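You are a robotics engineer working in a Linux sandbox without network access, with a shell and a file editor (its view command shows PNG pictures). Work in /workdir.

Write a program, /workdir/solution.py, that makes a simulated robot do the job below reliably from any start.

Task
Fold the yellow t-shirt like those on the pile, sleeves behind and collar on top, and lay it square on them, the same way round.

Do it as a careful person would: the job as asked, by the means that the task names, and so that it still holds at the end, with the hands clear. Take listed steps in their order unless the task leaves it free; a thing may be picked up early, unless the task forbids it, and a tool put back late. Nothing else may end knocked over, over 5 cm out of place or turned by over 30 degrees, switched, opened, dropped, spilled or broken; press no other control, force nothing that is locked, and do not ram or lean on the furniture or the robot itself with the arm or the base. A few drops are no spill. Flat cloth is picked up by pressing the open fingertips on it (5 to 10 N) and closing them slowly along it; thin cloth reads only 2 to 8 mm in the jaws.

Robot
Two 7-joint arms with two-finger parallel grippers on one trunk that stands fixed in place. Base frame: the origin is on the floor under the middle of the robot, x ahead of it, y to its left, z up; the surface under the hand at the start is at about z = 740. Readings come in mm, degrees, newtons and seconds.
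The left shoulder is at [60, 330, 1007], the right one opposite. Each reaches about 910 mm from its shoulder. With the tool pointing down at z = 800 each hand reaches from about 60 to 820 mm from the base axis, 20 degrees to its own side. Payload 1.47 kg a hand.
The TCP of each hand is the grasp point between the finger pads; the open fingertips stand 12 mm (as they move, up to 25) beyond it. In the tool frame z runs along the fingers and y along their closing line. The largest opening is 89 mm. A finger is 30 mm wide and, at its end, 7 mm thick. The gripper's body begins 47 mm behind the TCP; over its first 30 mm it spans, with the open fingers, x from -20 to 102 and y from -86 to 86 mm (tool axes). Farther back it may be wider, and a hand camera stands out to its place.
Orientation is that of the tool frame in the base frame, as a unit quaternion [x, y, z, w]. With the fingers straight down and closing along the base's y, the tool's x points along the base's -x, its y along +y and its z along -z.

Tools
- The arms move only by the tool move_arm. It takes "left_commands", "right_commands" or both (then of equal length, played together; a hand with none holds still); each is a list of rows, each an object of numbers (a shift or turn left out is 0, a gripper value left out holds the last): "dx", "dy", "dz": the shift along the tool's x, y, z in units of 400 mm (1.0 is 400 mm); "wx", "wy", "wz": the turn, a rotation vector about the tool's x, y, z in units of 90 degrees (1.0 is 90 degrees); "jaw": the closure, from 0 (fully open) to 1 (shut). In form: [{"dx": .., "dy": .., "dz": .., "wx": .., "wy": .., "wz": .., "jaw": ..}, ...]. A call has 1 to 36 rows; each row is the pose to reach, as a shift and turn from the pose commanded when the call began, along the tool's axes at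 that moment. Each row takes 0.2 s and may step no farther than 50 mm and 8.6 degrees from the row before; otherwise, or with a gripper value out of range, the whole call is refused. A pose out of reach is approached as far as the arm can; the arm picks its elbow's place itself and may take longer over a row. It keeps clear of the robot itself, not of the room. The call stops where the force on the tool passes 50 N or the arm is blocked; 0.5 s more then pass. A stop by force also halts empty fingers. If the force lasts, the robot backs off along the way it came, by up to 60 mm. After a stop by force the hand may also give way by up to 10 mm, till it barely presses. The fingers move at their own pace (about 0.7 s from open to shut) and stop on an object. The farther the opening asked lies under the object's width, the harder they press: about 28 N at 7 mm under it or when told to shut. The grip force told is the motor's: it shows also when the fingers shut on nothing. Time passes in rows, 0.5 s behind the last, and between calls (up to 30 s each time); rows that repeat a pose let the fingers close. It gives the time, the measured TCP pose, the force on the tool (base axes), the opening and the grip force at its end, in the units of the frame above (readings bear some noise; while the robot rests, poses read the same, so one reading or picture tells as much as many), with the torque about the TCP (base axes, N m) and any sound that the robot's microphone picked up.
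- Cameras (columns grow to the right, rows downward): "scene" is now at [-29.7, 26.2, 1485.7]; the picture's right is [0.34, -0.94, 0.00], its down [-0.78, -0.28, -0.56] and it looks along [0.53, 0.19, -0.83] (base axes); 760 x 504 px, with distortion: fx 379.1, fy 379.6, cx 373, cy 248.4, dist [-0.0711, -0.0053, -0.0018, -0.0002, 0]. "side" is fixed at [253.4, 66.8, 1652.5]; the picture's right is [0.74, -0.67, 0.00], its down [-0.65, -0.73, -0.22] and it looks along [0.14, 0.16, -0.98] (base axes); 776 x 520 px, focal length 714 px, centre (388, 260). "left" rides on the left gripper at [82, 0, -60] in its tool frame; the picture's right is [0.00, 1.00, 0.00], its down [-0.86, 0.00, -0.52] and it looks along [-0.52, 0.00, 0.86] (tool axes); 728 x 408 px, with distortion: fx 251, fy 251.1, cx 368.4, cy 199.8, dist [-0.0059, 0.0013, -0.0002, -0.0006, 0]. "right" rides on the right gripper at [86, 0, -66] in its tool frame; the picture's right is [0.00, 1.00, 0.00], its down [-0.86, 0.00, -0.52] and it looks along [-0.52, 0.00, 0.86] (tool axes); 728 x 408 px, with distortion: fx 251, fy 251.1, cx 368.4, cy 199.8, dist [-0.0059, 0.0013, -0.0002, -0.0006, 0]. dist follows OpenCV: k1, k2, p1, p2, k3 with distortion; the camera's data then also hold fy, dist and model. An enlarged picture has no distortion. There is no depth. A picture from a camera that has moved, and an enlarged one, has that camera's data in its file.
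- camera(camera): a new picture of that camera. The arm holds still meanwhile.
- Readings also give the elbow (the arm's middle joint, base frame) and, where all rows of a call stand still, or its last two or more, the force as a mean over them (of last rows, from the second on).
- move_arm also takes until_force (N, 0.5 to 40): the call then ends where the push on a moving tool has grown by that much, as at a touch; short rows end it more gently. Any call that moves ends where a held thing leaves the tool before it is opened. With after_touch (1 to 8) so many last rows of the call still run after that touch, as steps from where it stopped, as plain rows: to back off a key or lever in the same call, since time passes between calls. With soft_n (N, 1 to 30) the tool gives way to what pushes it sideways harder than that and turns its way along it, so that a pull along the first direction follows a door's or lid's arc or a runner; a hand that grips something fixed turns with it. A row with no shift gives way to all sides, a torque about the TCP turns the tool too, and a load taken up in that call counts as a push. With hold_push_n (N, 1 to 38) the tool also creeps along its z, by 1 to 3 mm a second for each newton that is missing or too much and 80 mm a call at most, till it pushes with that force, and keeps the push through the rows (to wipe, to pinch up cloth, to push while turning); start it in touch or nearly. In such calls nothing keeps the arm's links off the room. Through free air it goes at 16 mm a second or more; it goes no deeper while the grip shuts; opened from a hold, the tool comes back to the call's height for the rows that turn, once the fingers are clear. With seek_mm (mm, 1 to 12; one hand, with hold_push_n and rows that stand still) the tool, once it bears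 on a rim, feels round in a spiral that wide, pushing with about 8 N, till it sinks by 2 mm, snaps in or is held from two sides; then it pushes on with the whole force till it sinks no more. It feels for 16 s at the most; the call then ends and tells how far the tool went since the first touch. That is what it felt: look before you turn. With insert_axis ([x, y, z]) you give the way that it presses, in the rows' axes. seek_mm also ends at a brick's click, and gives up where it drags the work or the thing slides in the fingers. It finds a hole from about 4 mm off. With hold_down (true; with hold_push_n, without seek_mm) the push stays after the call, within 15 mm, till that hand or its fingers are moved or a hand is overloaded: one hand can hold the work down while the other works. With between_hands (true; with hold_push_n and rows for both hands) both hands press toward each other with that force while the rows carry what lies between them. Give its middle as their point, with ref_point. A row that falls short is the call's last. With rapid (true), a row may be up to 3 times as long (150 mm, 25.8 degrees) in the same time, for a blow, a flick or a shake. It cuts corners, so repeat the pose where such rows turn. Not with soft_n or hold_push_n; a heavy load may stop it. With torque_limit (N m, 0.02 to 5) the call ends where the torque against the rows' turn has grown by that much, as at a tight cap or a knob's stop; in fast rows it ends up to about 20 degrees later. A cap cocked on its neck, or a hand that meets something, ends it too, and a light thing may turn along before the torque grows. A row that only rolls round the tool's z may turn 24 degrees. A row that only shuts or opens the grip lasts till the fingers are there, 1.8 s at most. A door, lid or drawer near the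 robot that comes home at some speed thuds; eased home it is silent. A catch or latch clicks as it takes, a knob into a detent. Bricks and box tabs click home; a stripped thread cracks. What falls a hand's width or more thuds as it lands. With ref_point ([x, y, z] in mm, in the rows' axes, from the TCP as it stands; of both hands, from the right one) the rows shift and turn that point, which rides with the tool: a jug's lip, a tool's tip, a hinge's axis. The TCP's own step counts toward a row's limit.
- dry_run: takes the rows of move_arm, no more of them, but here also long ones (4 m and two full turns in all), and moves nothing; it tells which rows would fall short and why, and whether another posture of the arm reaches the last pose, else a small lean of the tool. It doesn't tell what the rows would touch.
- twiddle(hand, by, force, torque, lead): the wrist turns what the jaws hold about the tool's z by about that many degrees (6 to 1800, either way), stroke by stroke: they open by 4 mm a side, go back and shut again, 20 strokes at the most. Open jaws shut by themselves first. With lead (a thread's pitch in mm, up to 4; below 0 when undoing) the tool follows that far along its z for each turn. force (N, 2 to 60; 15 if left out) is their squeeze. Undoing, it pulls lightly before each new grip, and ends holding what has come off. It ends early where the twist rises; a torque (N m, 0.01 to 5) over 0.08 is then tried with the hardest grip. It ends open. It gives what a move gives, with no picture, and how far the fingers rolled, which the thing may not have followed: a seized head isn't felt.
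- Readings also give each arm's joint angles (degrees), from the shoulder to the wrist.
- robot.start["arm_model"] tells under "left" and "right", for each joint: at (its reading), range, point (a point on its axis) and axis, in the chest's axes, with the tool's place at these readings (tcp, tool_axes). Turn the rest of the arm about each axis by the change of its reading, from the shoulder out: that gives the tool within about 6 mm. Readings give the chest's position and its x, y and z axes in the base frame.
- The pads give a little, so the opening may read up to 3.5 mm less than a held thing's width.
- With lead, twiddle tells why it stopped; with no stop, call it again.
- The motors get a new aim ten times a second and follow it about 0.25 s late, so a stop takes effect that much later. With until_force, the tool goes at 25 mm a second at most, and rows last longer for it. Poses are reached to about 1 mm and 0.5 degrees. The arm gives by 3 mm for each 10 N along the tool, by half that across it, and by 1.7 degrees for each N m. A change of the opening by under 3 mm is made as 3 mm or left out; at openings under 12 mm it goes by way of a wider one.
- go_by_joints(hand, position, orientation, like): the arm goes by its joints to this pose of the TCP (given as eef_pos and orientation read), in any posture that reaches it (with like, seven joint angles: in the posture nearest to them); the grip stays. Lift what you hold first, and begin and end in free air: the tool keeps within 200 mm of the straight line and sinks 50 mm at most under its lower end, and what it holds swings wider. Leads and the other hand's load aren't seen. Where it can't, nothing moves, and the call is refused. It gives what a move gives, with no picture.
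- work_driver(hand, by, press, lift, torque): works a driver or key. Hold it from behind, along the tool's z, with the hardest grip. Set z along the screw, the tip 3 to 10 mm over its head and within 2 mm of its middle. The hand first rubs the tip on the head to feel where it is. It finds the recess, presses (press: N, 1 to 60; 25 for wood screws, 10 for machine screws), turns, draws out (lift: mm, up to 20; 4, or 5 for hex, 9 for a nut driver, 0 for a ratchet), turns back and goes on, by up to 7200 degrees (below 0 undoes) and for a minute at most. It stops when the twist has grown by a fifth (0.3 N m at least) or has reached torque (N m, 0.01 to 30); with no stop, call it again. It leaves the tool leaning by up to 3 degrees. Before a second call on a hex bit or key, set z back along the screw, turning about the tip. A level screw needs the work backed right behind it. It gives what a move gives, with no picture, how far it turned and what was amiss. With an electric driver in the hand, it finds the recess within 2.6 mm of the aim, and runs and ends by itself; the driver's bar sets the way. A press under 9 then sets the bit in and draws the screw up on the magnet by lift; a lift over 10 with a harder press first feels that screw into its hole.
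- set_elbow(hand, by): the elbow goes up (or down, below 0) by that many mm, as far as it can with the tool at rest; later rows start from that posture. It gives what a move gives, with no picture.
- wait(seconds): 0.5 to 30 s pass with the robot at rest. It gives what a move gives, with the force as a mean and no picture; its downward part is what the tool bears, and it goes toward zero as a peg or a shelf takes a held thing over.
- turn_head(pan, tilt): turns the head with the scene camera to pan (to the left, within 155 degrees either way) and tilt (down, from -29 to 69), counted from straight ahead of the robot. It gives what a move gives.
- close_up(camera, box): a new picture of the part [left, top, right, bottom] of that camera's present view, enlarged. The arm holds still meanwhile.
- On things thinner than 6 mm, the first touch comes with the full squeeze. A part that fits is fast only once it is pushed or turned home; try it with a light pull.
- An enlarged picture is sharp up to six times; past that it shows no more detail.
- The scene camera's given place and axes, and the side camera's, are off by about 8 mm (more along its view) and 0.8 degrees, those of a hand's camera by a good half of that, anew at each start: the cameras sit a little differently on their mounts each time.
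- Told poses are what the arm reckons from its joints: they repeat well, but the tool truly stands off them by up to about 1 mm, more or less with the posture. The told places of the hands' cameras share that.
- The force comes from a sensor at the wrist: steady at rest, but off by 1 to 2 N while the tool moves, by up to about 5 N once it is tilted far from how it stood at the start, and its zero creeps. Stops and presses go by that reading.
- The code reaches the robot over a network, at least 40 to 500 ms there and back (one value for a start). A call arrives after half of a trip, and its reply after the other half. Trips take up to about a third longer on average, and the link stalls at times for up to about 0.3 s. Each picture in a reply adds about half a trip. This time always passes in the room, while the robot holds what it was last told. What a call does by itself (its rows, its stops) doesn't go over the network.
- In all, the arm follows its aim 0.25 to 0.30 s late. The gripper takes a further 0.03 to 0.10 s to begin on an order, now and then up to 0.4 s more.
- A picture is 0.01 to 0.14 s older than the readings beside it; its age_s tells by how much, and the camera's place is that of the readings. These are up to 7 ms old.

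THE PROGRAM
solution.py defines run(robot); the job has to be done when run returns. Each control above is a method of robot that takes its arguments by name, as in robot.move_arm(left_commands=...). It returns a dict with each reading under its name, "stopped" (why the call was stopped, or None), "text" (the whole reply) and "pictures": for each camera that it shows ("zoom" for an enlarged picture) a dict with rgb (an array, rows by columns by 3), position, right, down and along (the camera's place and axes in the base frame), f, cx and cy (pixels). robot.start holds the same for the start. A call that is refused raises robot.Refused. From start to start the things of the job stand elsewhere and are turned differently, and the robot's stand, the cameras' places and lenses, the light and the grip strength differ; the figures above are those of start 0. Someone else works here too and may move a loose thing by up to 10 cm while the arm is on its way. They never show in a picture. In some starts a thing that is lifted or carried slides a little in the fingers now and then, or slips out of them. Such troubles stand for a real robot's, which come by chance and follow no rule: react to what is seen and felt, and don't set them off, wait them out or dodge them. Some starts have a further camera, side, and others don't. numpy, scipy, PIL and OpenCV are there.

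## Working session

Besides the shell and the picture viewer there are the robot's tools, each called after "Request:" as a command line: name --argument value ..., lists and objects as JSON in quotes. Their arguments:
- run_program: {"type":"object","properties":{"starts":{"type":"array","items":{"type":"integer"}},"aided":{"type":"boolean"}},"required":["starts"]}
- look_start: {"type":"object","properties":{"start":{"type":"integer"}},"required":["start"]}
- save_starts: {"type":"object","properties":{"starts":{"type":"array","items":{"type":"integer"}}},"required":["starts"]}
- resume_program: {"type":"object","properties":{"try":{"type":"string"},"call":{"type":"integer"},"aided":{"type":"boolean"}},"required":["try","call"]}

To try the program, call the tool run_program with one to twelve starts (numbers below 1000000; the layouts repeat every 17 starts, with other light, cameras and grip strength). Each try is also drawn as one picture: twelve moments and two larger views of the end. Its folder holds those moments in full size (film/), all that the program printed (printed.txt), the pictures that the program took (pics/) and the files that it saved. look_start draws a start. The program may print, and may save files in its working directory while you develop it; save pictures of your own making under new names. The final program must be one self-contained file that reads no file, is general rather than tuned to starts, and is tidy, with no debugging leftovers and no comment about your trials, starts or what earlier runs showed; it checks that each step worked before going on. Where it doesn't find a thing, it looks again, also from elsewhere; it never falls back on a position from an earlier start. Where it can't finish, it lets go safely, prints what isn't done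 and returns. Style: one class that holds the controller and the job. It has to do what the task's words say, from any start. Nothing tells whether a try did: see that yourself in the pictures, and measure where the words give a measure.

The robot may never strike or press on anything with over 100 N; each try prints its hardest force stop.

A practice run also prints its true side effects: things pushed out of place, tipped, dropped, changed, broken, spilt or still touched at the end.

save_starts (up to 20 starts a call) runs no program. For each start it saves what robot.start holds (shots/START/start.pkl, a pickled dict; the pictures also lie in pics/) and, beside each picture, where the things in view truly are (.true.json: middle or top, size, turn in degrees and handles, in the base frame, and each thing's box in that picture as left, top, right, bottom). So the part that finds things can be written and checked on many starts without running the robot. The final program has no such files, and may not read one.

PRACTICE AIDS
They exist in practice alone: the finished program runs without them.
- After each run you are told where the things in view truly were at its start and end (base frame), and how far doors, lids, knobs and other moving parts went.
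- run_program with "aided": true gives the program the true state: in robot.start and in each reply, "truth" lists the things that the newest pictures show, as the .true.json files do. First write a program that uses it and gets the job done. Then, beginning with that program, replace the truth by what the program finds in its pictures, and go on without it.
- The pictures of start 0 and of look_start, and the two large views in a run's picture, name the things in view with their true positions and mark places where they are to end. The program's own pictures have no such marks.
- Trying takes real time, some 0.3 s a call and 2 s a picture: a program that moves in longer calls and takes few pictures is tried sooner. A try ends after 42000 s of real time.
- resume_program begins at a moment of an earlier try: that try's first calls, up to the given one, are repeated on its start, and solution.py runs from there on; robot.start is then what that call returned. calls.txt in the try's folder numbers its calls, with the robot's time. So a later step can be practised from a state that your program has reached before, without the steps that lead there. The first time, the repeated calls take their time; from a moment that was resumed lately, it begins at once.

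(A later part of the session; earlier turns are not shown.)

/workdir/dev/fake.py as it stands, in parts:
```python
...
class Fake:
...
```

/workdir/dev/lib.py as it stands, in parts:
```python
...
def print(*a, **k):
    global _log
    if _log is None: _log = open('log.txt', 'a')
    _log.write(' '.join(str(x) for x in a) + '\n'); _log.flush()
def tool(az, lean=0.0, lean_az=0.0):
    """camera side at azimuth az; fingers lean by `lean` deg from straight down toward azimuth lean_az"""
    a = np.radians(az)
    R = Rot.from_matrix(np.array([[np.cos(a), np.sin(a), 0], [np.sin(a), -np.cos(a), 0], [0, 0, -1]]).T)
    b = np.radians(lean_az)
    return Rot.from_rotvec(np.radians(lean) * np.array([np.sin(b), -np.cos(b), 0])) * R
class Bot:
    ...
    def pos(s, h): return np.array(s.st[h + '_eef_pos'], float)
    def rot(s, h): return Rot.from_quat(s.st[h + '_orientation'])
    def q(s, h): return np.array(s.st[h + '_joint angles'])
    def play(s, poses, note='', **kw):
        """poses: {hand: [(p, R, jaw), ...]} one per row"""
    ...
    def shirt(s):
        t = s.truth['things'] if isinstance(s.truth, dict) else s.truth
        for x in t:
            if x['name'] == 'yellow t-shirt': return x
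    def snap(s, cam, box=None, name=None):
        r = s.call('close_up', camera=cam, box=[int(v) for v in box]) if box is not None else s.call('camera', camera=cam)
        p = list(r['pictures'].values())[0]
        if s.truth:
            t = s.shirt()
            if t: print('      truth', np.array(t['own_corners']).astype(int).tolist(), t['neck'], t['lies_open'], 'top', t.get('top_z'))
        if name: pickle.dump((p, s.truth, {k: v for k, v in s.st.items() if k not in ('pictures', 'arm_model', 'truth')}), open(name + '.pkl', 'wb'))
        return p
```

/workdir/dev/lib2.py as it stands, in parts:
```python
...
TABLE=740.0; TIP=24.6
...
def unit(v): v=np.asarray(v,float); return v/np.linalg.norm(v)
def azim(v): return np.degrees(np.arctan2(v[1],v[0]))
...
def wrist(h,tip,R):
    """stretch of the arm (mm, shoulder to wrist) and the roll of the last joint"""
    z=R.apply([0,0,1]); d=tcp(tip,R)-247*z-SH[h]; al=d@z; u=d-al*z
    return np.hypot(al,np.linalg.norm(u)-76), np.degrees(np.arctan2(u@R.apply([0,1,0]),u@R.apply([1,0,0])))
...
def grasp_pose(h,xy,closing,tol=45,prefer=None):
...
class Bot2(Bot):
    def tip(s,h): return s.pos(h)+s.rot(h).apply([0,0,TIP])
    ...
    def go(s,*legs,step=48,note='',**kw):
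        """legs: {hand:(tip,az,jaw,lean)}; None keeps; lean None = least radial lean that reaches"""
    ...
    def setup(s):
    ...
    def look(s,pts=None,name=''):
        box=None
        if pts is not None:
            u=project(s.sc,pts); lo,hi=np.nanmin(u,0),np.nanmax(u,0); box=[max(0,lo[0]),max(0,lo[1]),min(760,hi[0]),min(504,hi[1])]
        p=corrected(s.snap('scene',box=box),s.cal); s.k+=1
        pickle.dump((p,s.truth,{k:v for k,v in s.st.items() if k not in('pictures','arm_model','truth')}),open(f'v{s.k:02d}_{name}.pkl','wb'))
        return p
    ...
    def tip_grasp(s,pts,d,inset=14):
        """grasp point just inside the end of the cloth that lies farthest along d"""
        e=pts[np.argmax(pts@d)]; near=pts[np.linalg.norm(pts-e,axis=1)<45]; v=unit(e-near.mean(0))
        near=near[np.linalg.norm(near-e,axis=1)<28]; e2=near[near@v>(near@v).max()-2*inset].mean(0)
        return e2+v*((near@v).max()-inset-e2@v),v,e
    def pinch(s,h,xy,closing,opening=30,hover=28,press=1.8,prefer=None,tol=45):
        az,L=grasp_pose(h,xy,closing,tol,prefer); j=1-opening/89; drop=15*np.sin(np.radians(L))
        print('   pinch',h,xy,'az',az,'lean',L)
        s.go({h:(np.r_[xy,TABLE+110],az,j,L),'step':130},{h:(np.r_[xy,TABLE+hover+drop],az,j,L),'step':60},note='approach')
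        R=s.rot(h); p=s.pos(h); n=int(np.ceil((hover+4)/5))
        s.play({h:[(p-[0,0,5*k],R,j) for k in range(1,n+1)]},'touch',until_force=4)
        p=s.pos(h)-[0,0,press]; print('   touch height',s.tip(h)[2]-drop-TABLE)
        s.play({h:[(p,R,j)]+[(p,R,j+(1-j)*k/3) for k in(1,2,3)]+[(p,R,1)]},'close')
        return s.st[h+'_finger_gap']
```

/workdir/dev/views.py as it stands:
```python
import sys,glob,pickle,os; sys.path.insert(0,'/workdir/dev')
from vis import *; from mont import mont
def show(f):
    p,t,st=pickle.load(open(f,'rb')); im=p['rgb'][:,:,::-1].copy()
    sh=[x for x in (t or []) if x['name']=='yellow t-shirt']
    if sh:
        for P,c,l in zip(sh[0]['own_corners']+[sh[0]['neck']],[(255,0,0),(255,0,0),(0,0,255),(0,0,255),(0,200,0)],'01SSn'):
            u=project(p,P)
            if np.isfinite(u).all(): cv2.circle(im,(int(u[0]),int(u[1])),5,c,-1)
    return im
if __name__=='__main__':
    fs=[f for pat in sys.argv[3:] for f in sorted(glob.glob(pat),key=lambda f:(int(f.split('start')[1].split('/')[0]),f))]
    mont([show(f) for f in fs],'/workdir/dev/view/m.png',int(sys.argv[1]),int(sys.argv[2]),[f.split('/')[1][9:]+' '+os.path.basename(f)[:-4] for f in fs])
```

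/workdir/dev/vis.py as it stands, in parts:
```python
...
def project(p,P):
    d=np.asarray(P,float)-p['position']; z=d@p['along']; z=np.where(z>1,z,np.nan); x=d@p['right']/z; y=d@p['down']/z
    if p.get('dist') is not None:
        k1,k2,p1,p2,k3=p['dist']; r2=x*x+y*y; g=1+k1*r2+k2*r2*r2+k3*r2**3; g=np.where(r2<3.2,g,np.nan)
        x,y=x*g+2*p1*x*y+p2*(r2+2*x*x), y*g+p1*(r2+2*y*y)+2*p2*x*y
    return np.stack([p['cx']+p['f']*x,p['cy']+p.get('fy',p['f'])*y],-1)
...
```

```bash
cd /workdir; python3 - <<'EOF'
s=open('dev/lib2.py').read()
s=s[:s.index("    def pinch(s,h")]+'''    def pinch(s,spec,opening=26,hover=16,press=2.2,tol=45,prefer=None,force=3.5,via=90):
        """spec: {hand:(xy,closing)}"""
        j=1-opening/89; up={}; dn={}; drop={}
        for h,(xy,closing) in spec.items():
            pf=prefer.get(h) if isinstance(prefer,dict) else prefer
            az,L=grasp_pose(h,xy,closing,tol,pf) or grasp_pose(h,xy,closing,90,pf); drop[h]=13*np.sin(np.radians(L))-0*L
            print('   pinch',h,xy,'az %.0f lean %.0f'%(az,L))
            up[h]=(np.r_[xy,TABLE+via],az,j,L); dn[h]=(np.r_[xy,TABLE+hover+drop[h]],az,j,L)
        s.go(dict(up,step=135),dict(dn,step=80),note='approach')
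        n=int(np.ceil((hover+3)/5)); rows={}
        for h in spec:
            R=s.rot(h); p=s.pos(h); r=[(p-[0,0,(hover+3)*k/n],R,j) for k in range(1,n+1)]; p=r[-1][0]-[0,0,press]; e=R.apply([0.25,0,0])
            rows[h]=r+[(p+e*(-1)**k,R,j+(1-j)*f) for k,f in enumerate((0,.33,.66,1,1,1))]
        s.play(rows,'touch+close',until_force=force,after_touch=6)
        print('   height',{h:round(s.tip(h)[2]-drop[h]-TABLE,1) for h in spec})
        return all(s.st[h+'_finger_gap']>0.6 for h in spec)
    def release(s,hands,then=None,opening=30,up=90):
        j=1-opening/89
        legs=[{h:(s.tip(h)+[0,0,dz],None,j,'keep') for h in hands} for dz in (0.5,1.5,8)]+[dict({h:(s.tip(h)+[0,0,up],None,j,'keep') for h in hands},step=50)]
        if then: legs.append(dict(then,step=140))
        return s.go(*legs,note='release')
    def stretch(s,most=70,force=2.5):
        d=unit(s.tip('left')-s.tip('right')); n=int(most/10); w0=np.linalg.norm(s.tip('left')-s.tip('right'))
        s.play({h:[(s.pos(h)+sg*d*5*k,s.rot(h),1) for k in range(1,n+1)] for h,sg in(('left',1),('right',-1))},'stretch',until_force=force)
        w=np.linalg.norm(s.tip('left')-s.tip('right')); print('   stretched %.0f -> %.0f'%(w0,w)); return w
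'''
open('dev/lib2.py','w').write(s)
EOF
cat > solution.py <<'EOF'
import sys; sys.path.insert(0, '/workdir/dev')
from lib2 import *
from lib import print
PARK={'left':([330,480,1020],20),'right':([330,-620,1020],-20)}
OTHER={'left':'right','right':'left'}
VAR={1:0,2:1,3:2,4:3,5:4,7:5,8:0,10:1,12:2,13:3,16:4,0:5}
def run(robot):
    b = Bot2(robot); b.pile=np.array([x for x in b.truth if 'folded' in x['name']][0]['centre']); b.front=b.pile[0]-192
    try: var=VAR[int(os.getcwd().split('start')[-1])]
    except Exception: var=int(os.environ.get('VAR',0))
    print('var',var)
    b.setup()
    b.go({h:(*PARK[h],0.7) for h in H},step=130)
    xw=max(450,b.front+170); yl=min(b.pile[1]-140,140); yc=yl-250; xn=max(b.front+25,290)
    def key():
        t=b.shirt(); return np.array(t['own_corners']+[t['neck']])[:,:2]
    def both(x,z,W,az): return {'left':([x,yc+W/2,z],az['left']),'right':([x,yc-W/2,z],az['right'])}
    def spread(depth,az,most=70,name='hang'):
        W=np.linalg.norm(b.tip('left')-b.tip('right')); xs=min(xn+depth+70,b.front+520,850)
        b.go({h:(b.tip(h)+[0,0,60],None,None,'keep') for h in H}|{'step':60},dict(both(xs,TABLE+depth+25,W-10,az),step=100),note='lift')
        W=b.stretch(most)-4
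        b.look([[xs,y,z] for y in (yc-300,yc+300) for z in (TABLE,TABLE+depth+50)],name)
        b.go(both(xs-0.42*(xs-xn),TABLE+0.66*depth,W,az),both(xn+15,TABLE+35,W,az),both(xn,TABLE+12,W,az),note='lay')
    pts=b.cloth('heap',(b.front,b.front+600,-350,b.pile[1]-100))
    cen=pts.mean(0); d=unit(pts[np.argmax(np.linalg.norm(pts-cen,axis=1))]-cen)
    g,v,e=b.tip_grasp(pts,d,12)
    for it in range(3):
        ok=b.pinch({'right':(g,azim(v)+90)},20,hover=25,tol=90,via=120)
        b.go({'right':(np.r_[g,TABLE+100],None,None,'keep'),'step':50},{'right':([xw,yl-30,TABLE+540],b.az('right')),'step':110},{'rows':1},
             {'right':([xw,yl-380,TABLE+270],-45),'step':65},{'right':([xw,yl-680,TABLE+25],-90),'step':65},note='rope')
        pts=b.cloth('rope'); hand=b.tip('right')[:2]
        g,v,e=b.tip_grasp(pts,unit(pts[np.argmax(np.linalg.norm(pts-hand,axis=1))]-hand)); L=np.linalg.norm(g-hand); print('rope',L,g,v)
        if b.st['right_finger_gap']>0.6: break
    for it in range(2):
        if b.pinch({'left':(g,azim(v)+90)},hover=20,prefer=-90,tol=60): break
    depth=350; AZ={'left':-90,'right':-90}
    for it in range(3):
        spread(depth,AZ,name=f'hang{it}'); pts=b.cloth(f'laid{it}'); K=key()
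        near={h:int(np.argmin(np.linalg.norm(K[:4]-b.tip(h)[:2],axis=1))) for h in H}; print('holding',near,[np.linalg.norm(K[near[h]]-b.tip(h)[:2]).round() for h in H])
        if set(near.values()) in ({0,1},{2,3}) or it==2: break
        g,v,e=b.tip_grasp(pts,np.array([1.,0])); free=min(H,key=lambda h:np.linalg.norm(b.tip(h)[:2]-g))
        b.release([free]); b.pinch({free:(g,azim(v)+90)},tol=90,prefer=-90,hover=20); depth=390
    b.release(H,{h:PARK[h] for h in H}); pts=b.cloth('flat0')
    def edge(pts,K,t,off):
        """top edge of the shoulder, off mm from the middle line"""
        ax=unit(K[4]-K[:2].mean(0)); n=np.array([-ax[1],ax[0]]); q=pts[abs((pts-K[4])@n-off)<6]
        return q[np.argmax(q@ax)]-ax*t,ax
    for rnd in range(2):
        K=key(); hem_far=K[:2,0].mean()>K[4,0]
        if hem_far:
            c=sorted(K[:2],key=lambda p:-p[1]); u=unit(c[0]-c[1]); ax=unit(K[4]-K[:2].mean(0)); G=[c[0]-14*u+12*ax,c[1]+14*u+12*ax]
            cl=[[azim(ax)]*2,[azim(u)]*2,[azim(ax)-45,azim(ax)+45]][var%3]
        else:
            G=sorted([edge(pts,K,12,o)[0] for o in(-115,115)],key=lambda p:-p[1]); ax=edge(pts,K,0,0)[1]
            cl=[azim(ax)+(0 if var%2==0 else 90)]*2
        b.pinch({h:(g,c) for h,g,c in zip(H,G,cl)},tol=90,prefer={'left':20,'right':-20})
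        spread(400,{h:b.az(h) for h in H},40,f'hang_r{rnd}'); b.release(H,{h:PARK[h] for h in H}); pts=b.cloth(f'flat{rnd+1}')
    K=key(); ax=unit(K[4]-K[:2].mean(0)); n=np.array([-ax[1],ax[0]]); n*=np.sign(n[1]); o=K[4]
    def fold(spec,a,m,lift=0.8,endz=14,over=0):
        """mirror the held points over the line through a with normal m"""
        legs=[]; P={h:b.tip(h)[:2] for h in spec}; D={h:(P[h]-a)@m for h in spec}; N=max(5,int(np.ceil(max(abs(d) for d in D.values())*3.0/40)))
        for k in range(1,N+1):
            th=np.pi*k/N
            legs.append({h:(np.r_[P[h]-m*D[h]*(1-np.cos(th))*(1+over/2/abs(D[h])),TABLE+3+lift*abs(D[h])*np.sin(th)+(endz-3)*k/N],b.az(h),None,'keep' if wrist(h,np.r_[P[h]-2*m*D[h],TABLE],b.rot(h))[0]<630 else None) for h in spec})
        b.go(*legs,note='fold')
    for sg,h in((1,'left'),(-1,'right')):
        m=n*sg; a=o+m*88
        hem=K[np.argmax(K[:2]@m)]-10*m+14*ax; S=K[2+np.argmax(K[2:4]@m)]; slv=S-14*m-25*ax
        if var<3:
            far,nr=(hem,slv) if hem[0]>slv[0] else (slv,hem)
            sp={'left':(far,azim(m)),'right':(nr,azim(m))} if sg>0 else {'right':(far,azim(m)),'left':(nr,azim(m))}
            b.pinch(sp,prefer=0); fold(sp,a,m,over=-10); b.release(H,{k:PARK[k] for k in H}); b.cloth('side_'+h)
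        else:
            for g,nm in((slv,'sleeve'),(hem,'hem')):
                b.pinch({h:(g,azim(m))},prefer=0); fold([h],a,m,over=-10); b.release([h],{h:PARK[h]}); b.cloth(f'side_{h}_{nm}')
    pts=b.cloth('strip'); t=(pts-o)@ax; w=(pts-o)@n; t0=np.percentile(t,0.5); t1=t.max(); e=w[t<t0+60]; w0,w1=np.percentile(e,[1,99])
    print('strip',t0,t1,w0,w1)
    sp={'left':(o+ax*(t0+14)+n*(w1-18),azim(ax)+(0 if var%2 else 90)),'right':(o+ax*(t0+14)+n*(w0+18),azim(ax)+(0 if var%2 else 90))}
    b.pinch(sp,prefer={'left':45,'right':-45},hover=22,tol=90); fold(sp,o+ax*(t1-215),ax,endz=25,over=-15); b.release(H,{k:PARK[k] for k in H}); pts=b.cloth('half')
    t=(pts-o)@ax; w=(pts-o)@n; t1=t.max(); w0,w1=np.percentile(w[t>t1-90],[1,99]); P=b.pile[:2]
    two=wrist('right',[P[0]+80,P[1]-80,800],tool(30,35,30))[0]<630 and var%3!=2
    if two:
        sp={'left':(o+ax*(t1-50)+n*(w1-12),azim(n)),'right':(o+ax*(t1-50)+n*(w0+12),azim(n))}; off={'left':(w1-w0)/2-12,'right':12-(w1-w0)/2}; back=50
    else:
        sp={'left':(o+ax*(t1-50)+n*(w0+w1)/2,azim(ax))}; off={'left':0}; back=50
    b.pinch(sp,opening=45,prefer=0,hover=35,press=3,force=6,tol=90)
    def at(x,z,y=P[1]): return {h:([x,y+off[h],z],b.az(h)) for h in sp}
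    y0=np.mean([b.tip(h)[1]-off[h] for h in sp]); x0=b.tip('left')[0]
    b.go(at(x0+60,TABLE+130,y0),at(x0+140,TABLE+250,y0),note='lift packet'); b.look([[x0+140,y,z] for y in (y0-200,y0+200) for z in (TABLE,TABLE+300)],'packet')
    b.go(at(P[0]-125,TABLE+270),at(P[0]-115,782+175),at(P[0]-20,782+125),at(P[0]+103-back,782+25),note='place')
    b.release(list(sp),{k:PARK[k] for k in H}); b.look([[x,y,780] for x in(P[0]-200,P[0]+200) for y in (P[1]-200,P[1]+200)],'placed')
    print('clock', time.time())
EOF
cat > dev/t_fake.py <<'EOF'
import sys,os; sys.path[:0]=['/workdir','/workdir/dev']; os.makedirs('/tmp/f',exist_ok=True); os.chdir('/tmp/f'); open('log.txt','w')
import numpy as np, solution, lib2, fake
def cloth(s,name='',area=None,z=744):
    X,Y=np.meshgrid(np.arange(100,1100,3.),np.arange(-800,500,3.)); P=np.c_[X.ravel(),Y.ravel()]
    if name=='heap': c=np.array(s.shirt()['centre'][:2]); return P[(np.linalg.norm(P-c,axis=1)<90)|(np.linalg.norm(P-s.shirt()['own_corners'][3][:2],axis=1)<20)]
    r=s.tip('right')[:2]; Q=P-r
    if name=='rope': return P[(abs(Q[:,0])<(490-Q[:,1])*0.4)&(Q[:,1]>0)]
    x=max(s.front+25,290); y=min(s.pile[1]-140,140)-250; Q=P-[x,y]; t=s.shirt()
    if name=='flat1':
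        t['own_corners']=[[x,y+135,741],[x,y-135,741],[x+340,y+245,741],[x+340,y-245,741]]; t['neck']=[x+390,y,741]; return P[(abs(Q[:,1])<135)&(Q[:,0]>0)&(Q[:,0]<400)]
    t['own_corners']=[[x+400,y+135,741],[x+400,y-135,741],[x+60,y+245,741],[x+60,y-245,741]]; t['neck']=[x+10,y,741]
    return P[(abs(Q[:,1])<90)&(Q[:,0]>0)&(Q[:,0]<(220 if name=='half' else 400))]
lib2.Bot2.cloth=cloth; lib2.find_tip=lambda p,c,R:(lib2.project(p,c+R.apply([0,0,24.6])),1)
for n in sys.argv[1:]: lib2.print('=====',n); os.environ['VAR']=str(solution.VAR[int(n)]); solution.run(fake.Fake(int(n)))
EOF
python3 dev/t_fake.py 0 3 7 10 1 16 8; grep -E "====|SHORT" /tmp/f/log.txt | cut -c1-200; grep -B300 -m2 "=====" /tmp/f/log.txt | grep "move_arm" | tail -1;  grep pinch /tmp/f/log.txt | sed -n 46,62p
```

```text
===== 0
===== 3
===== 7
===== 10
#50 move_arm release wall 0/6 t=96.0 stop=None ['SHORT left [448.  64. 908.] 28 5 q [ -33.    9.   65.  123.  175.  -18. -175.]', '']
#51 move_arm approach wall 0/6 t=98.0 stop=None ['SHORT left [389. 269. 969.] 22 5 q [  10.    3.    1.  113.  175.  -64. -157.]', 'SHORT left [418. 164. 931.] 18 4 q [  23.   16.    3.  102.  175.  -
#52 move_arm touch+close wall 0/6 t=101.6 stop=None ['SHORT left [477. -47. 795.] 8 2 q [  41.   66.    3.   43.  175.  -71. -136.]', 'SHORT left [477. -47. 790.] 8 2 q [  41.   66.    3.   43.  175. 
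#53 move_arm lift packet wall 0/7 t=104.0 stop=None ['SHORT left [492. -47. 793.] 6 1 q [  41.   77.    4.   23.  175.  -80. -138.]', 'SHORT left [507. -47. 827.] 15 1 q [  39.   67.    4.   35.  175.
#55 move_arm place wall 0/7 t=108.2 stop=None ['SHORT left [ 596.   -1. 1016.] 61 1 q [  24.   54.   33.   35.  151.  -85. -137.]', 'SHORT left [ 580.   42. 1019.] 32 1 q [  27.   50.    6.   35.  175
#56 move_arm release wall 0/8 t=111.4 stop=None ['SHORT left [645. 342. 832.] 15 5 q [  -2.   67.    5.   35.  175.  -77. -175.]', 'SHORT left [645. 342. 833.] 15 5 q [  -2.   67.    5.   35.  175.  -
===== 1
===== 16
===== 8
#64 move_arm release wall 0/4 t=127.4 stop=None ['']
   pinch left [811.   1.] az 0 lean 40
   pinch right [510. 107.] az 0 lean 0
   pinch right [ 811. -249.] az 0 lean 15
   pinch left [ 510. -355.] az -25 lean 45
   pinch left [809. -53.] az -45 lean 45
   pinch right [ 809. -194.] az 65 lean 35
   pinch left [477. -47.] az 0 lean 0
   pinch right [ 477. -200.] az 0 lean 0
   pinch right [566.6  73.8] az 104 lean 0
   pinch left [ 520. -130.] az -90 lean 0
   pinch left [763. -53.] az -70 lean 40
   pinch right [ 763. -295.] az -90 lean 0
   pinch left [760. -62.] az -70 lean 40
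   pinch right [ 760. -293.] az -90 lean 0
   pinch left [761. -49.] az 0 lean 30
   pinch right [460.  57.] az 0 lean 0
   pinch right [ 761. -299.] az 0 lean 5
```

Request:
run_program --starts '[0,1,2,3,4,5,7,8,10,12,13,16]' --aided true

```text
start 0: the program ran to its end; ended at 222 s after 85 calls; force stops 0; side effects: none; picture: runs/007_start0/film.png
truly, at the start (base frame, mm): yellow t-shirt middle [432.0, 152.0, 770.0], its own corners (two of the hem, then the upper outer ends) [[400.0, 146.0, 751.0], [424.0, 136.0, 741.0], [473.0, 57.0, 741.0], [430.0, 255.0, 742.0]], the middle of its top edge [481.0, 160.0, 742.0], 22% lying open; folded yellow t-shirt middle [392.0, 465.0, 771.0], turned -89.0 degrees; folded yellow t-shirt middle [402.0, 469.0, 750.0], turned -91.0 degrees
truly, at the end (base frame, mm): yellow t-shirt middle [347.0, 469.0, 801.0], its own corners (two of the hem, then the upper outer ends) [[313.0, 451.0, 783.0], [319.0, 414.0, 796.0], [271.0, 405.0, 807.0], [301.0, 576.0, 741.0]], the middle of its top edge [453.0, 457.0, 802.0], 28% lying open; folded yellow t-shirt middle [392.0, 465.0, 771.0], turned -89.0 degrees; folded yellow t-shirt middle [402.0, 469.0, 750.0], turned -91.0 degrees

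start 1: the program ran to its end; ended at 176 s after 67 calls; force stops 0; side effects: none; picture: runs/007_start1/film.png
truly, at the start (base frame, mm): yellow t-shirt middle [574.0, -35.0, 770.0], its own corners (two of the hem, then the upper outer ends) [[542.0, -43.0, 751.0], [566.0, -52.0, 741.0], [617.0, -130.0, 741.0], [569.0, 67.0, 742.0]], the middle of its top edge [623.0, -26.0, 742.0], 22% lying open; folded yellow t-shirt middle [542.0, 216.0, 771.0], turned -89.0 degrees; folded yellow t-shirt middle [552.0, 220.0, 750.0], turned -91.0 degrees
truly, at the end (base frame, mm): yellow t-shirt middle [545.0, 166.0, 782.0], its own corners (two of the hem, then the upper outer ends) [[526.0, 43.0, 758.0], [602.0, 100.0, 776.0], [592.0, 377.0, 747.0], [626.0, 119.0, 782.0]], the middle of its top edge [552.0, 175.0, 806.0], 35% lying open; folded yellow t-shirt middle [542.0, 216.0, 771.0], turned -89.0 degrees; folded yellow t-shirt middle [552.0, 220.0, 750.0], turned -91.0 degrees

start 2: the program crashed; ended at 104 s after 44 calls; force stops 0; side effects: none; picture: runs/007_start2/film.png
truly, at the start (base frame, mm): yellow t-shirt middle [517.0, -100.0, 770.0], its own corners (two of the hem, then the upper outer ends) [[485.0, -109.0, 751.0], [509.0, -117.0, 741.0], [564.0, -193.0, 741.0], [506.0, 2.0, 742.0]], the middle of its top edge [564.0, -89.0, 742.0], 22% lying open; folded yellow t-shirt middle [442.0, 215.0, 771.0], turned -89.0 degrees; folded yellow t-shirt middle [452.0, 220.0, 750.0], turned -91.0 degrees
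truly, at the end (base frame, mm): yellow t-shirt middle [520.0, -40.0, 752.0], its own corners (two of the hem, then the upper outer ends) [[557.0, 2.0, 770.0], [295.0, 4.0, 767.0], [565.0, 89.0, 744.0], [598.0, -148.0, 741.0]], the middle of its top edge [667.0, 2.0, 750.0], 40% lying open; folded yellow t-shirt middle [442.0, 215.0, 771.0], turned -89.0 degrees; folded yellow t-shirt middle [452.0, 220.0, 750.0], turned -91.0 degrees
Traceback (most recent call last):
  File "solution.py", line 54, in run
    G=sorted([edge(pts,K,12,o)[0] for o in(-115,115)],key=lambda p:-p[1]); ax=edge(pts,K,0,0)[1]
              ~~~~^^^^^^^^^^^^
  File "solution.py", line 47, in edge
    return q[np.argmax(q@ax)]-ax*t,ax
             ~~~~~~~~~^^^^^^
ValueError: attempt to get argmax of an empty sequence

start 3: the program ran to its end; ended at 178 s after 75 calls; force stops 0; side effects: none; picture: runs/007_start3/film.png
truly, at the start (base frame, mm): yellow t-shirt middle [523.0, -96.0, 770.0], its own corners (two of the hem, then the upper outer ends) [[493.0, -111.0, 751.0], [519.0, -114.0, 741.0], [587.0, -178.0, 741.0], [493.0, 2.0, 742.0]], the middle of its top edge [567.0, -76.0, 742.0], 22% lying open; folded yellow t-shirt middle [442.0, 215.0, 771.0], turned -89.0 degrees; folded yellow t-shirt middle [452.0, 220.0, 750.0], turned -91.0 degrees
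truly, at the end (base frame, mm): yellow t-shirt middle [459.0, 221.0, 806.0], its own corners (two of the hem, then the upper outer ends) [[550.0, 143.0, 778.0], [498.0, 264.0, 822.0], [440.0, 261.0, 828.0], [404.0, 140.0, 793.0]], the middle of its top edge [522.0, 208.0, 820.0], 21% lying open; folded yellow t-shirt middle [442.0, 215.0, 771.0], turned -89.0 degrees; folded yellow t-shirt middle [452.0, 220.0, 750.0], turned -91.0 degrees

start 4: the program ran to its end; ended at 199 s after 77 calls; force stops 0; side effects: none; picture: runs/007_start4/film.png
truly, at the start (base frame, mm): yellow t-shirt middle [602.0, -45.0, 770.0], its own corners (two of the hem, then the upper outer ends) [[569.0, -47.0, 751.0], [591.0, -60.0, 741.0], [628.0, -146.0, 741.0], [615.0, 57.0, 742.0]], the middle of its top edge [651.0, -45.0, 742.0], 22% lying open; folded yellow t-shirt middle [492.0, 266.0, 771.0], turned -89.0 degrees; folded yellow t-shirt middle [502.0, 270.0, 750.0], turned -91.0 degrees
truly, at the end (base frame, mm): yellow t-shirt middle [468.0, 262.0, 785.0], its own corners (two of the hem, then the upper outer ends) [[390.0, 147.0, 750.0], [505.0, 256.0, 783.0], [522.0, 298.0, 783.0], [541.0, 165.0, 759.0]], the middle of its top edge [556.0, 280.0, 792.0], 33% lying open; folded yellow t-shirt middle [492.0, 266.0, 771.0], turned -89.0 degrees; folded yellow t-shirt middle [502.0, 270.0, 750.0], turned -91.0 degrees

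start 5: the program ran to its end; ended at 225 s after 87 calls; force stops 0; side effects: none; picture: runs/007_start5/film.png
truly, at the start (base frame, mm): yellow t-shirt middle [469.0, -100.0, 770.0], its own corners (two of the hem, then the upper outer ends) [[436.0, -100.0, 751.0], [457.0, -114.0, 741.0], [491.0, -202.0, 741.0], [486.0, 1.0, 742.0]], the middle of its top edge [518.0, -102.0, 742.0], 22% lying open; folded yellow t-shirt middle [442.0, 215.0, 771.0], turned -89.0 degrees; folded yellow t-shirt middle [452.0, 220.0, 750.0], turned -91.0 degrees
truly, at the end (base frame, mm): yellow t-shirt middle [433.0, 274.0, 779.0], its own corners (two of the hem, then the upper outer ends) [[511.0, 165.0, 795.0], [430.0, 276.0, 804.0], [486.0, 359.0, 763.0], [222.0, 252.0, 726.0]], the middle of its top edge [426.0, 367.0, 742.0], 42% lying open; folded yellow t-shirt middle [442.0, 215.0, 771.0], turned -89.0 degrees; folded yellow t-shirt middle [452.0, 220.0, 750.0], turned -91.0 degrees

start 7: the program ran to its end; ended at 177 s after 77 calls; force stops 0; side effects: none; picture: runs/007_start7/film.png
truly, at the start (base frame, mm): yellow t-shirt middle [386.0, -69.0, 770.0], its own corners (two of the hem, then the upper outer ends) [[361.0, -91.0, 751.0], [387.0, -87.0, 741.0], [470.0, -129.0, 741.0], [329.0, 17.0, 742.0]], the middle of its top edge [423.0, -37.0, 742.0], 22% lying open; folded yellow t-shirt middle [392.0, 215.0, 771.0], turned -89.0 degrees; folded yellow t-shirt middle [402.0, 220.0, 750.0], turned -91.0 degrees
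truly, at the end (base frame, mm): yellow t-shirt middle [346.0, 196.0, 794.0], its own corners (two of the hem, then the upper outer ends) [[354.0, 94.0, 756.0], [238.0, 84.0, 742.0], [261.0, 173.0, 807.0], [273.0, 293.0, 753.0]], the middle of its top edge [460.0, 220.0, 792.0], 29% lying open; folded yellow t-shirt middle [392.0, 215.0, 771.0], turned -89.0 degrees; folded yellow t-shirt middle [402.0, 220.0, 750.0], turned -91.0 degrees

start 8: the program crashed; ended at 103 s after 38 calls; force stops 0; side effects: tee is still touched; picture: runs/007_start8/film.png
truly, at the start (base frame, mm): yellow t-shirt middle [533.0, 65.0, 770.0], its own corners (two of the hem, then the upper outer ends) [[502.0, 56.0, 751.0], [526.0, 48.0, 741.0], [582.0, -27.0, 741.0], [522.0, 167.0, 742.0]], the middle of its top edge [581.0, 77.0, 742.0], 22% lying open; folded yellow t-shirt middle [442.0, 365.0, 771.0], turned -89.0 degrees; folded yellow t-shirt middle [452.0, 370.0, 750.0], turned -91.0 degrees
truly, at the end (base frame, mm): yellow t-shirt middle [342.0, -154.0, 756.0], its own corners (two of the hem, then the upper outer ends) [[269.0, -206.0, 753.0], [293.0, -17.0, 742.0], [250.0, -23.0, 746.0], [513.0, -237.0, 761.0]], the middle of its top edge [283.0, -206.0, 752.0], 27% lying open; folded yellow t-shirt middle [442.0, 365.0, 771.0], turned -89.0 degrees; folded yellow t-shirt middle [452.0, 370.0, 750.0], turned -91.0 degrees
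Traceback (most recent call last):
  File "solution.py", line 56, in run
    b.pinch({h:(g,c) for h,g,c in zip(H,G,cl)},tol=90,prefer={'left':20,'right':-20})
    ~~~~~~~^^^^^^^^^^^^^^^^^^^^^^^^^^^^^^^^^^^^^^^^^^^^^^^^^^^^^^^^^^^^^^^^^^^^^^^^^^
  File "/workdir/dev/lib2.py", line 105, in pinch
    s.play(rows,'touch+close',until_force=force,after_touch=6)
    ~~~~~~^^^^^^^^^^^^^^^^^^^^^^^^^^^^^^^^^^^^^^^^^^^^^^^^^^^^
  File "/workdir/dev/lib.py", line 55, in play
    r = s.call('move_arm', note, **cmd, **kw)
  File "/workdir/dev/lib.py", line 29, in call
    r = getattr(s.r, name)(**kw); s.n += 1
Refused: the controller broke the call off; the robot may have moved

start 10: the program ran to its end; ended at 211 s after 67 calls; force stops 0; side effects: none; picture: runs/007_start10/film.png
truly, at the start (base frame, mm): yellow t-shirt middle [599.0, -4.0, 770.0], its own corners (two of the hem, then the upper outer ends) [[571.0, -22.0, 751.0], [597.0, -22.0, 741.0], [673.0, -76.0, 741.0], [556.0, 90.0, 742.0]], the middle of its top edge [640.0, 22.0, 742.0], 22% lying open; folded yellow t-shirt middle [592.0, 266.0, 771.0], turned -89.0 degrees; folded yellow t-shirt middle [602.0, 270.0, 750.0], turned -91.0 degrees
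truly, at the end (base frame, mm): yellow t-shirt middle [587.0, 251.0, 781.0], its own corners (two of the hem, then the upper outer ends) [[510.0, 182.0, 752.0], [573.0, 236.0, 783.0], [654.0, 337.0, 791.0], [631.0, 136.0, 771.0]], the middle of its top edge [633.0, 279.0, 799.0], 39% lying open; folded yellow t-shirt middle [592.0, 266.0, 771.0], turned -89.0 degrees; folded yellow t-shirt middle [602.0, 270.0, 750.0], turned -91.0 degrees

start 12: the program crashed; ended at 72 s after 36 calls; force stops 0; side effects: none; picture: runs/007_start12/film.png
truly, at the start (base frame, mm): yellow t-shirt middle [477.0, 24.0, 770.0], its own corners (two of the hem, then the upper outer ends) [[448.0, 7.0, 751.0], [474.0, 6.0, 741.0], [548.0, -51.0, 741.0], [438.0, 119.0, 742.0]], the middle of its top edge [519.0, 48.0, 742.0], 22% lying open; folded yellow t-shirt middle [492.0, 266.0, 771.0], turned -89.0 degrees; folded yellow t-shirt middle [502.0, 270.0, 750.0], turned -91.0 degrees
truly, at the end (base frame, mm): yellow t-shirt middle [553.0, -257.0, 756.0], its own corners (two of the hem, then the upper outer ends) [[328.0, -300.0, 756.0], [584.0, -269.0, 790.0], [569.0, -186.0, 752.0], [619.0, -264.0, 786.0]], the middle of its top edge [713.0, -328.0, 757.0], 29% lying open; folded yellow t-shirt middle [492.0, 266.0, 771.0], turned -89.0 degrees; folded yellow t-shirt middle [502.0, 270.0, 750.0], turned -91.0 degrees
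Traceback (most recent call last):
  File "solution.py", line 54, in run
    G=sorted([edge(pts,K,12,o)[0] for o in(-115,115)],key=lambda p:-p[1]); ax=edge(pts,K,0,0)[1]
              ~~~~^^^^^^^^^^^^
  File "solution.py", line 47, in edge
    return q[np.argmax(q@ax)]-ax*t,ax
             ~~~~~~~~~^^^^^^
ValueError: attempt to get argmax of an empty sequence

start 13: the program crashed; ended at 71 s after 30 calls; force stops 0; side effects: tee is still touched; picture: runs/007_start13/film.png
truly, at the start (base frame, mm): yellow t-shirt middle [519.0, -68.0, 770.0], its own corners (two of the hem, then the upper outer ends) [[486.0, -77.0, 751.0], [511.0, -85.0, 741.0], [564.0, -161.0, 741.0], [510.0, 34.0, 742.0]], the middle of its top edge [566.0, -58.0, 742.0], 22% lying open; folded yellow t-shirt middle [392.0, 215.0, 771.0], turned -89.0 degrees; folded yellow t-shirt middle [402.0, 220.0, 750.0], turned -91.0 degrees
truly, at the end (base frame, mm): yellow t-shirt middle [336.0, -170.0, 752.0], its own corners (two of the hem, then the upper outer ends) [[339.0, -140.0, 758.0], [485.0, -34.0, 746.0], [284.0, 49.0, 743.0], [264.0, -325.0, 762.0]], the middle of its top edge [311.0, -133.0, 751.0], 34% lying open; folded yellow t-shirt middle [392.0, 215.0, 771.0], turned -89.0 degrees; folded yellow t-shirt middle [402.0, 220.0, 750.0], turned -91.0 degrees
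Traceback (most recent call last):
  File "solution.py", line 56, in run
    b.pinch({h:(g,c) for h,g,c in zip(H,G,cl)},tol=90,prefer={'left':20,'right':-20})
    ~~~~~~~^^^^^^^^^^^^^^^^^^^^^^^^^^^^^^^^^^^^^^^^^^^^^^^^^^^^^^^^^^^^^^^^^^^^^^^^^^
  File "/workdir/dev/lib2.py", line 105, in pinch
    s.play(rows,'touch+close',until_force=force,after_touch=6)
    ~~~~~~^^^^^^^^^^^^^^^^^^^^^^^^^^^^^^^^^^^^^^^^^^^^^^^^^^^^
  File "/workdir/dev/lib.py", line 55, in play
    r = s.call('move_arm', note, **cmd, **kw)
  File "/workdir/dev/lib.py", line 29, in call
    r = getattr(s.r, name)(**kw); s.n += 1
Refused: the controller broke the call off; the robot may have moved

start 16: the program ran to its end; ended at 230 s after 85 calls; force stops 0; side effects: none; picture: runs/007_start16/film.png
truly, at the start (base frame, mm): yellow t-shirt middle [582.0, -29.0, 770.0], its own corners (two of the hem, then the upper outer ends) [[549.0, -31.0, 751.0], [572.0, -44.0, 741.0], [610.0, -129.0, 741.0], [592.0, 73.0, 742.0]], the middle of its top edge [631.0, -28.0, 742.0], 22% lying open; folded yellow t-shirt middle [592.0, 265.0, 771.0], turned -89.0 degrees; folded yellow t-shirt middle [602.0, 269.0, 750.0], turned -91.0 degrees
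truly, at the end (base frame, mm): yellow t-shirt middle [498.0, 126.0, 768.0], its own corners (two of the hem, then the upper outer ends) [[373.0, 59.0, 719.0], [456.0, 204.0, 742.0], [530.0, 223.0, 783.0], [505.0, 62.0, 749.0]], the middle of its top edge [439.0, 94.0, 757.0], 26% lying open; folded yellow t-shirt middle [592.0, 265.0, 771.0], turned -89.0 degrees; folded yellow t-shirt middle [602.0, 269.0, 750.0], turned -91.0 degrees
```

```bash
cd /workdir; for d in runs/007*; do echo $d $(grep -E "^var|^rope|^holding|stretched" $d/log.txt | cut -c1-90 | sed -E 's/([0-9]\.[0-9])[0-9]+/\1/g; s/np.float64//g; s/(rope [0-9]+).*/\1/; s/.left.://; s/.right.://; s/stretched//; s/holding//') $(grep -o "wall [0-9]*/[0-9]*" $d/log.txt | tail -1); done; python3 dev/views.py 4 480 'runs/007*/v*_laid0.pkl'
```

```text
runs/007_start0 var 5 rope 401 392 -> 461 { 0, 2} [(19.0), (26.0)] 405 -> 433 { 3, 2} [(6.0), (21.0)] 176 -> 215 221 -> 251 wall 2/4978
runs/007_start1 var 0 rope 394 384 -> 454 { 2, 3} [(8.0), (75.0)] 263 -> 300 213 -> 251 wall 2/4177
runs/007_start10 var 1 rope 401 391 -> 462 { 2, 3} [(8.0), (79.0)] 288 -> 322 208 -> 243 wall 3/4290
runs/007_start12 var 2 rope 359 351 -> 420 { 2, 3} [(17.0), (42.0)] 283 -> 322 wall 2/1693
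runs/007_start13 var 3 rope 399 392 -> 461 { 2, 3} [(11.0), (68.0)] wall 29/1306
runs/007_start16 var 4 rope 352 342 -> 407 { 1, 3} [(48.0), (59.0)] 406 -> 439 { 2, 3} [(2.0), (67.0)] 231 -> 242 220 -> 257 wall 2/5170
runs/007_start2 var 1 rope 412 401 -> 470 { 1, 3} [(19.0), (63.0)] 423 -> 484 { 2, 3} [(1.0), (83.0)] 274 -> 314 wall 1/2308
runs/007_start3 var 2 rope 350 344 -> 395 { 1, 3} [(92.0), (83.0)] 333 -> 366 { 2, 3} [(118.0), (83.0)] 267 -> 307 209 -> 248 wall 4/4476
runs/007_start4 var 3 rope 403 396 -> 464 { 2, 3} [(11.0), (67.0)] 265 -> 302 208 -> 233 wall 3/4502
runs/007_start5 var 4 rope 404 395 -> 464 { 1, 3} [(8.0), (69.0)] 377 -> 414 { 2, 3} [(35.0), (75.0)] 276 -> 312 213 -> 238 wall 1/5152
runs/007_start7 var 5 rope 418 407 -> 471 { 3, 2} [(2.0), (72.0)] 273 -> 311 207 -> 227 wall 2/3785
runs/007_start8 var 0 rope 368 360 -> 428 { 2, 3} [(4.0), (67.0)] 128 -> 167 wall 47/2052
```

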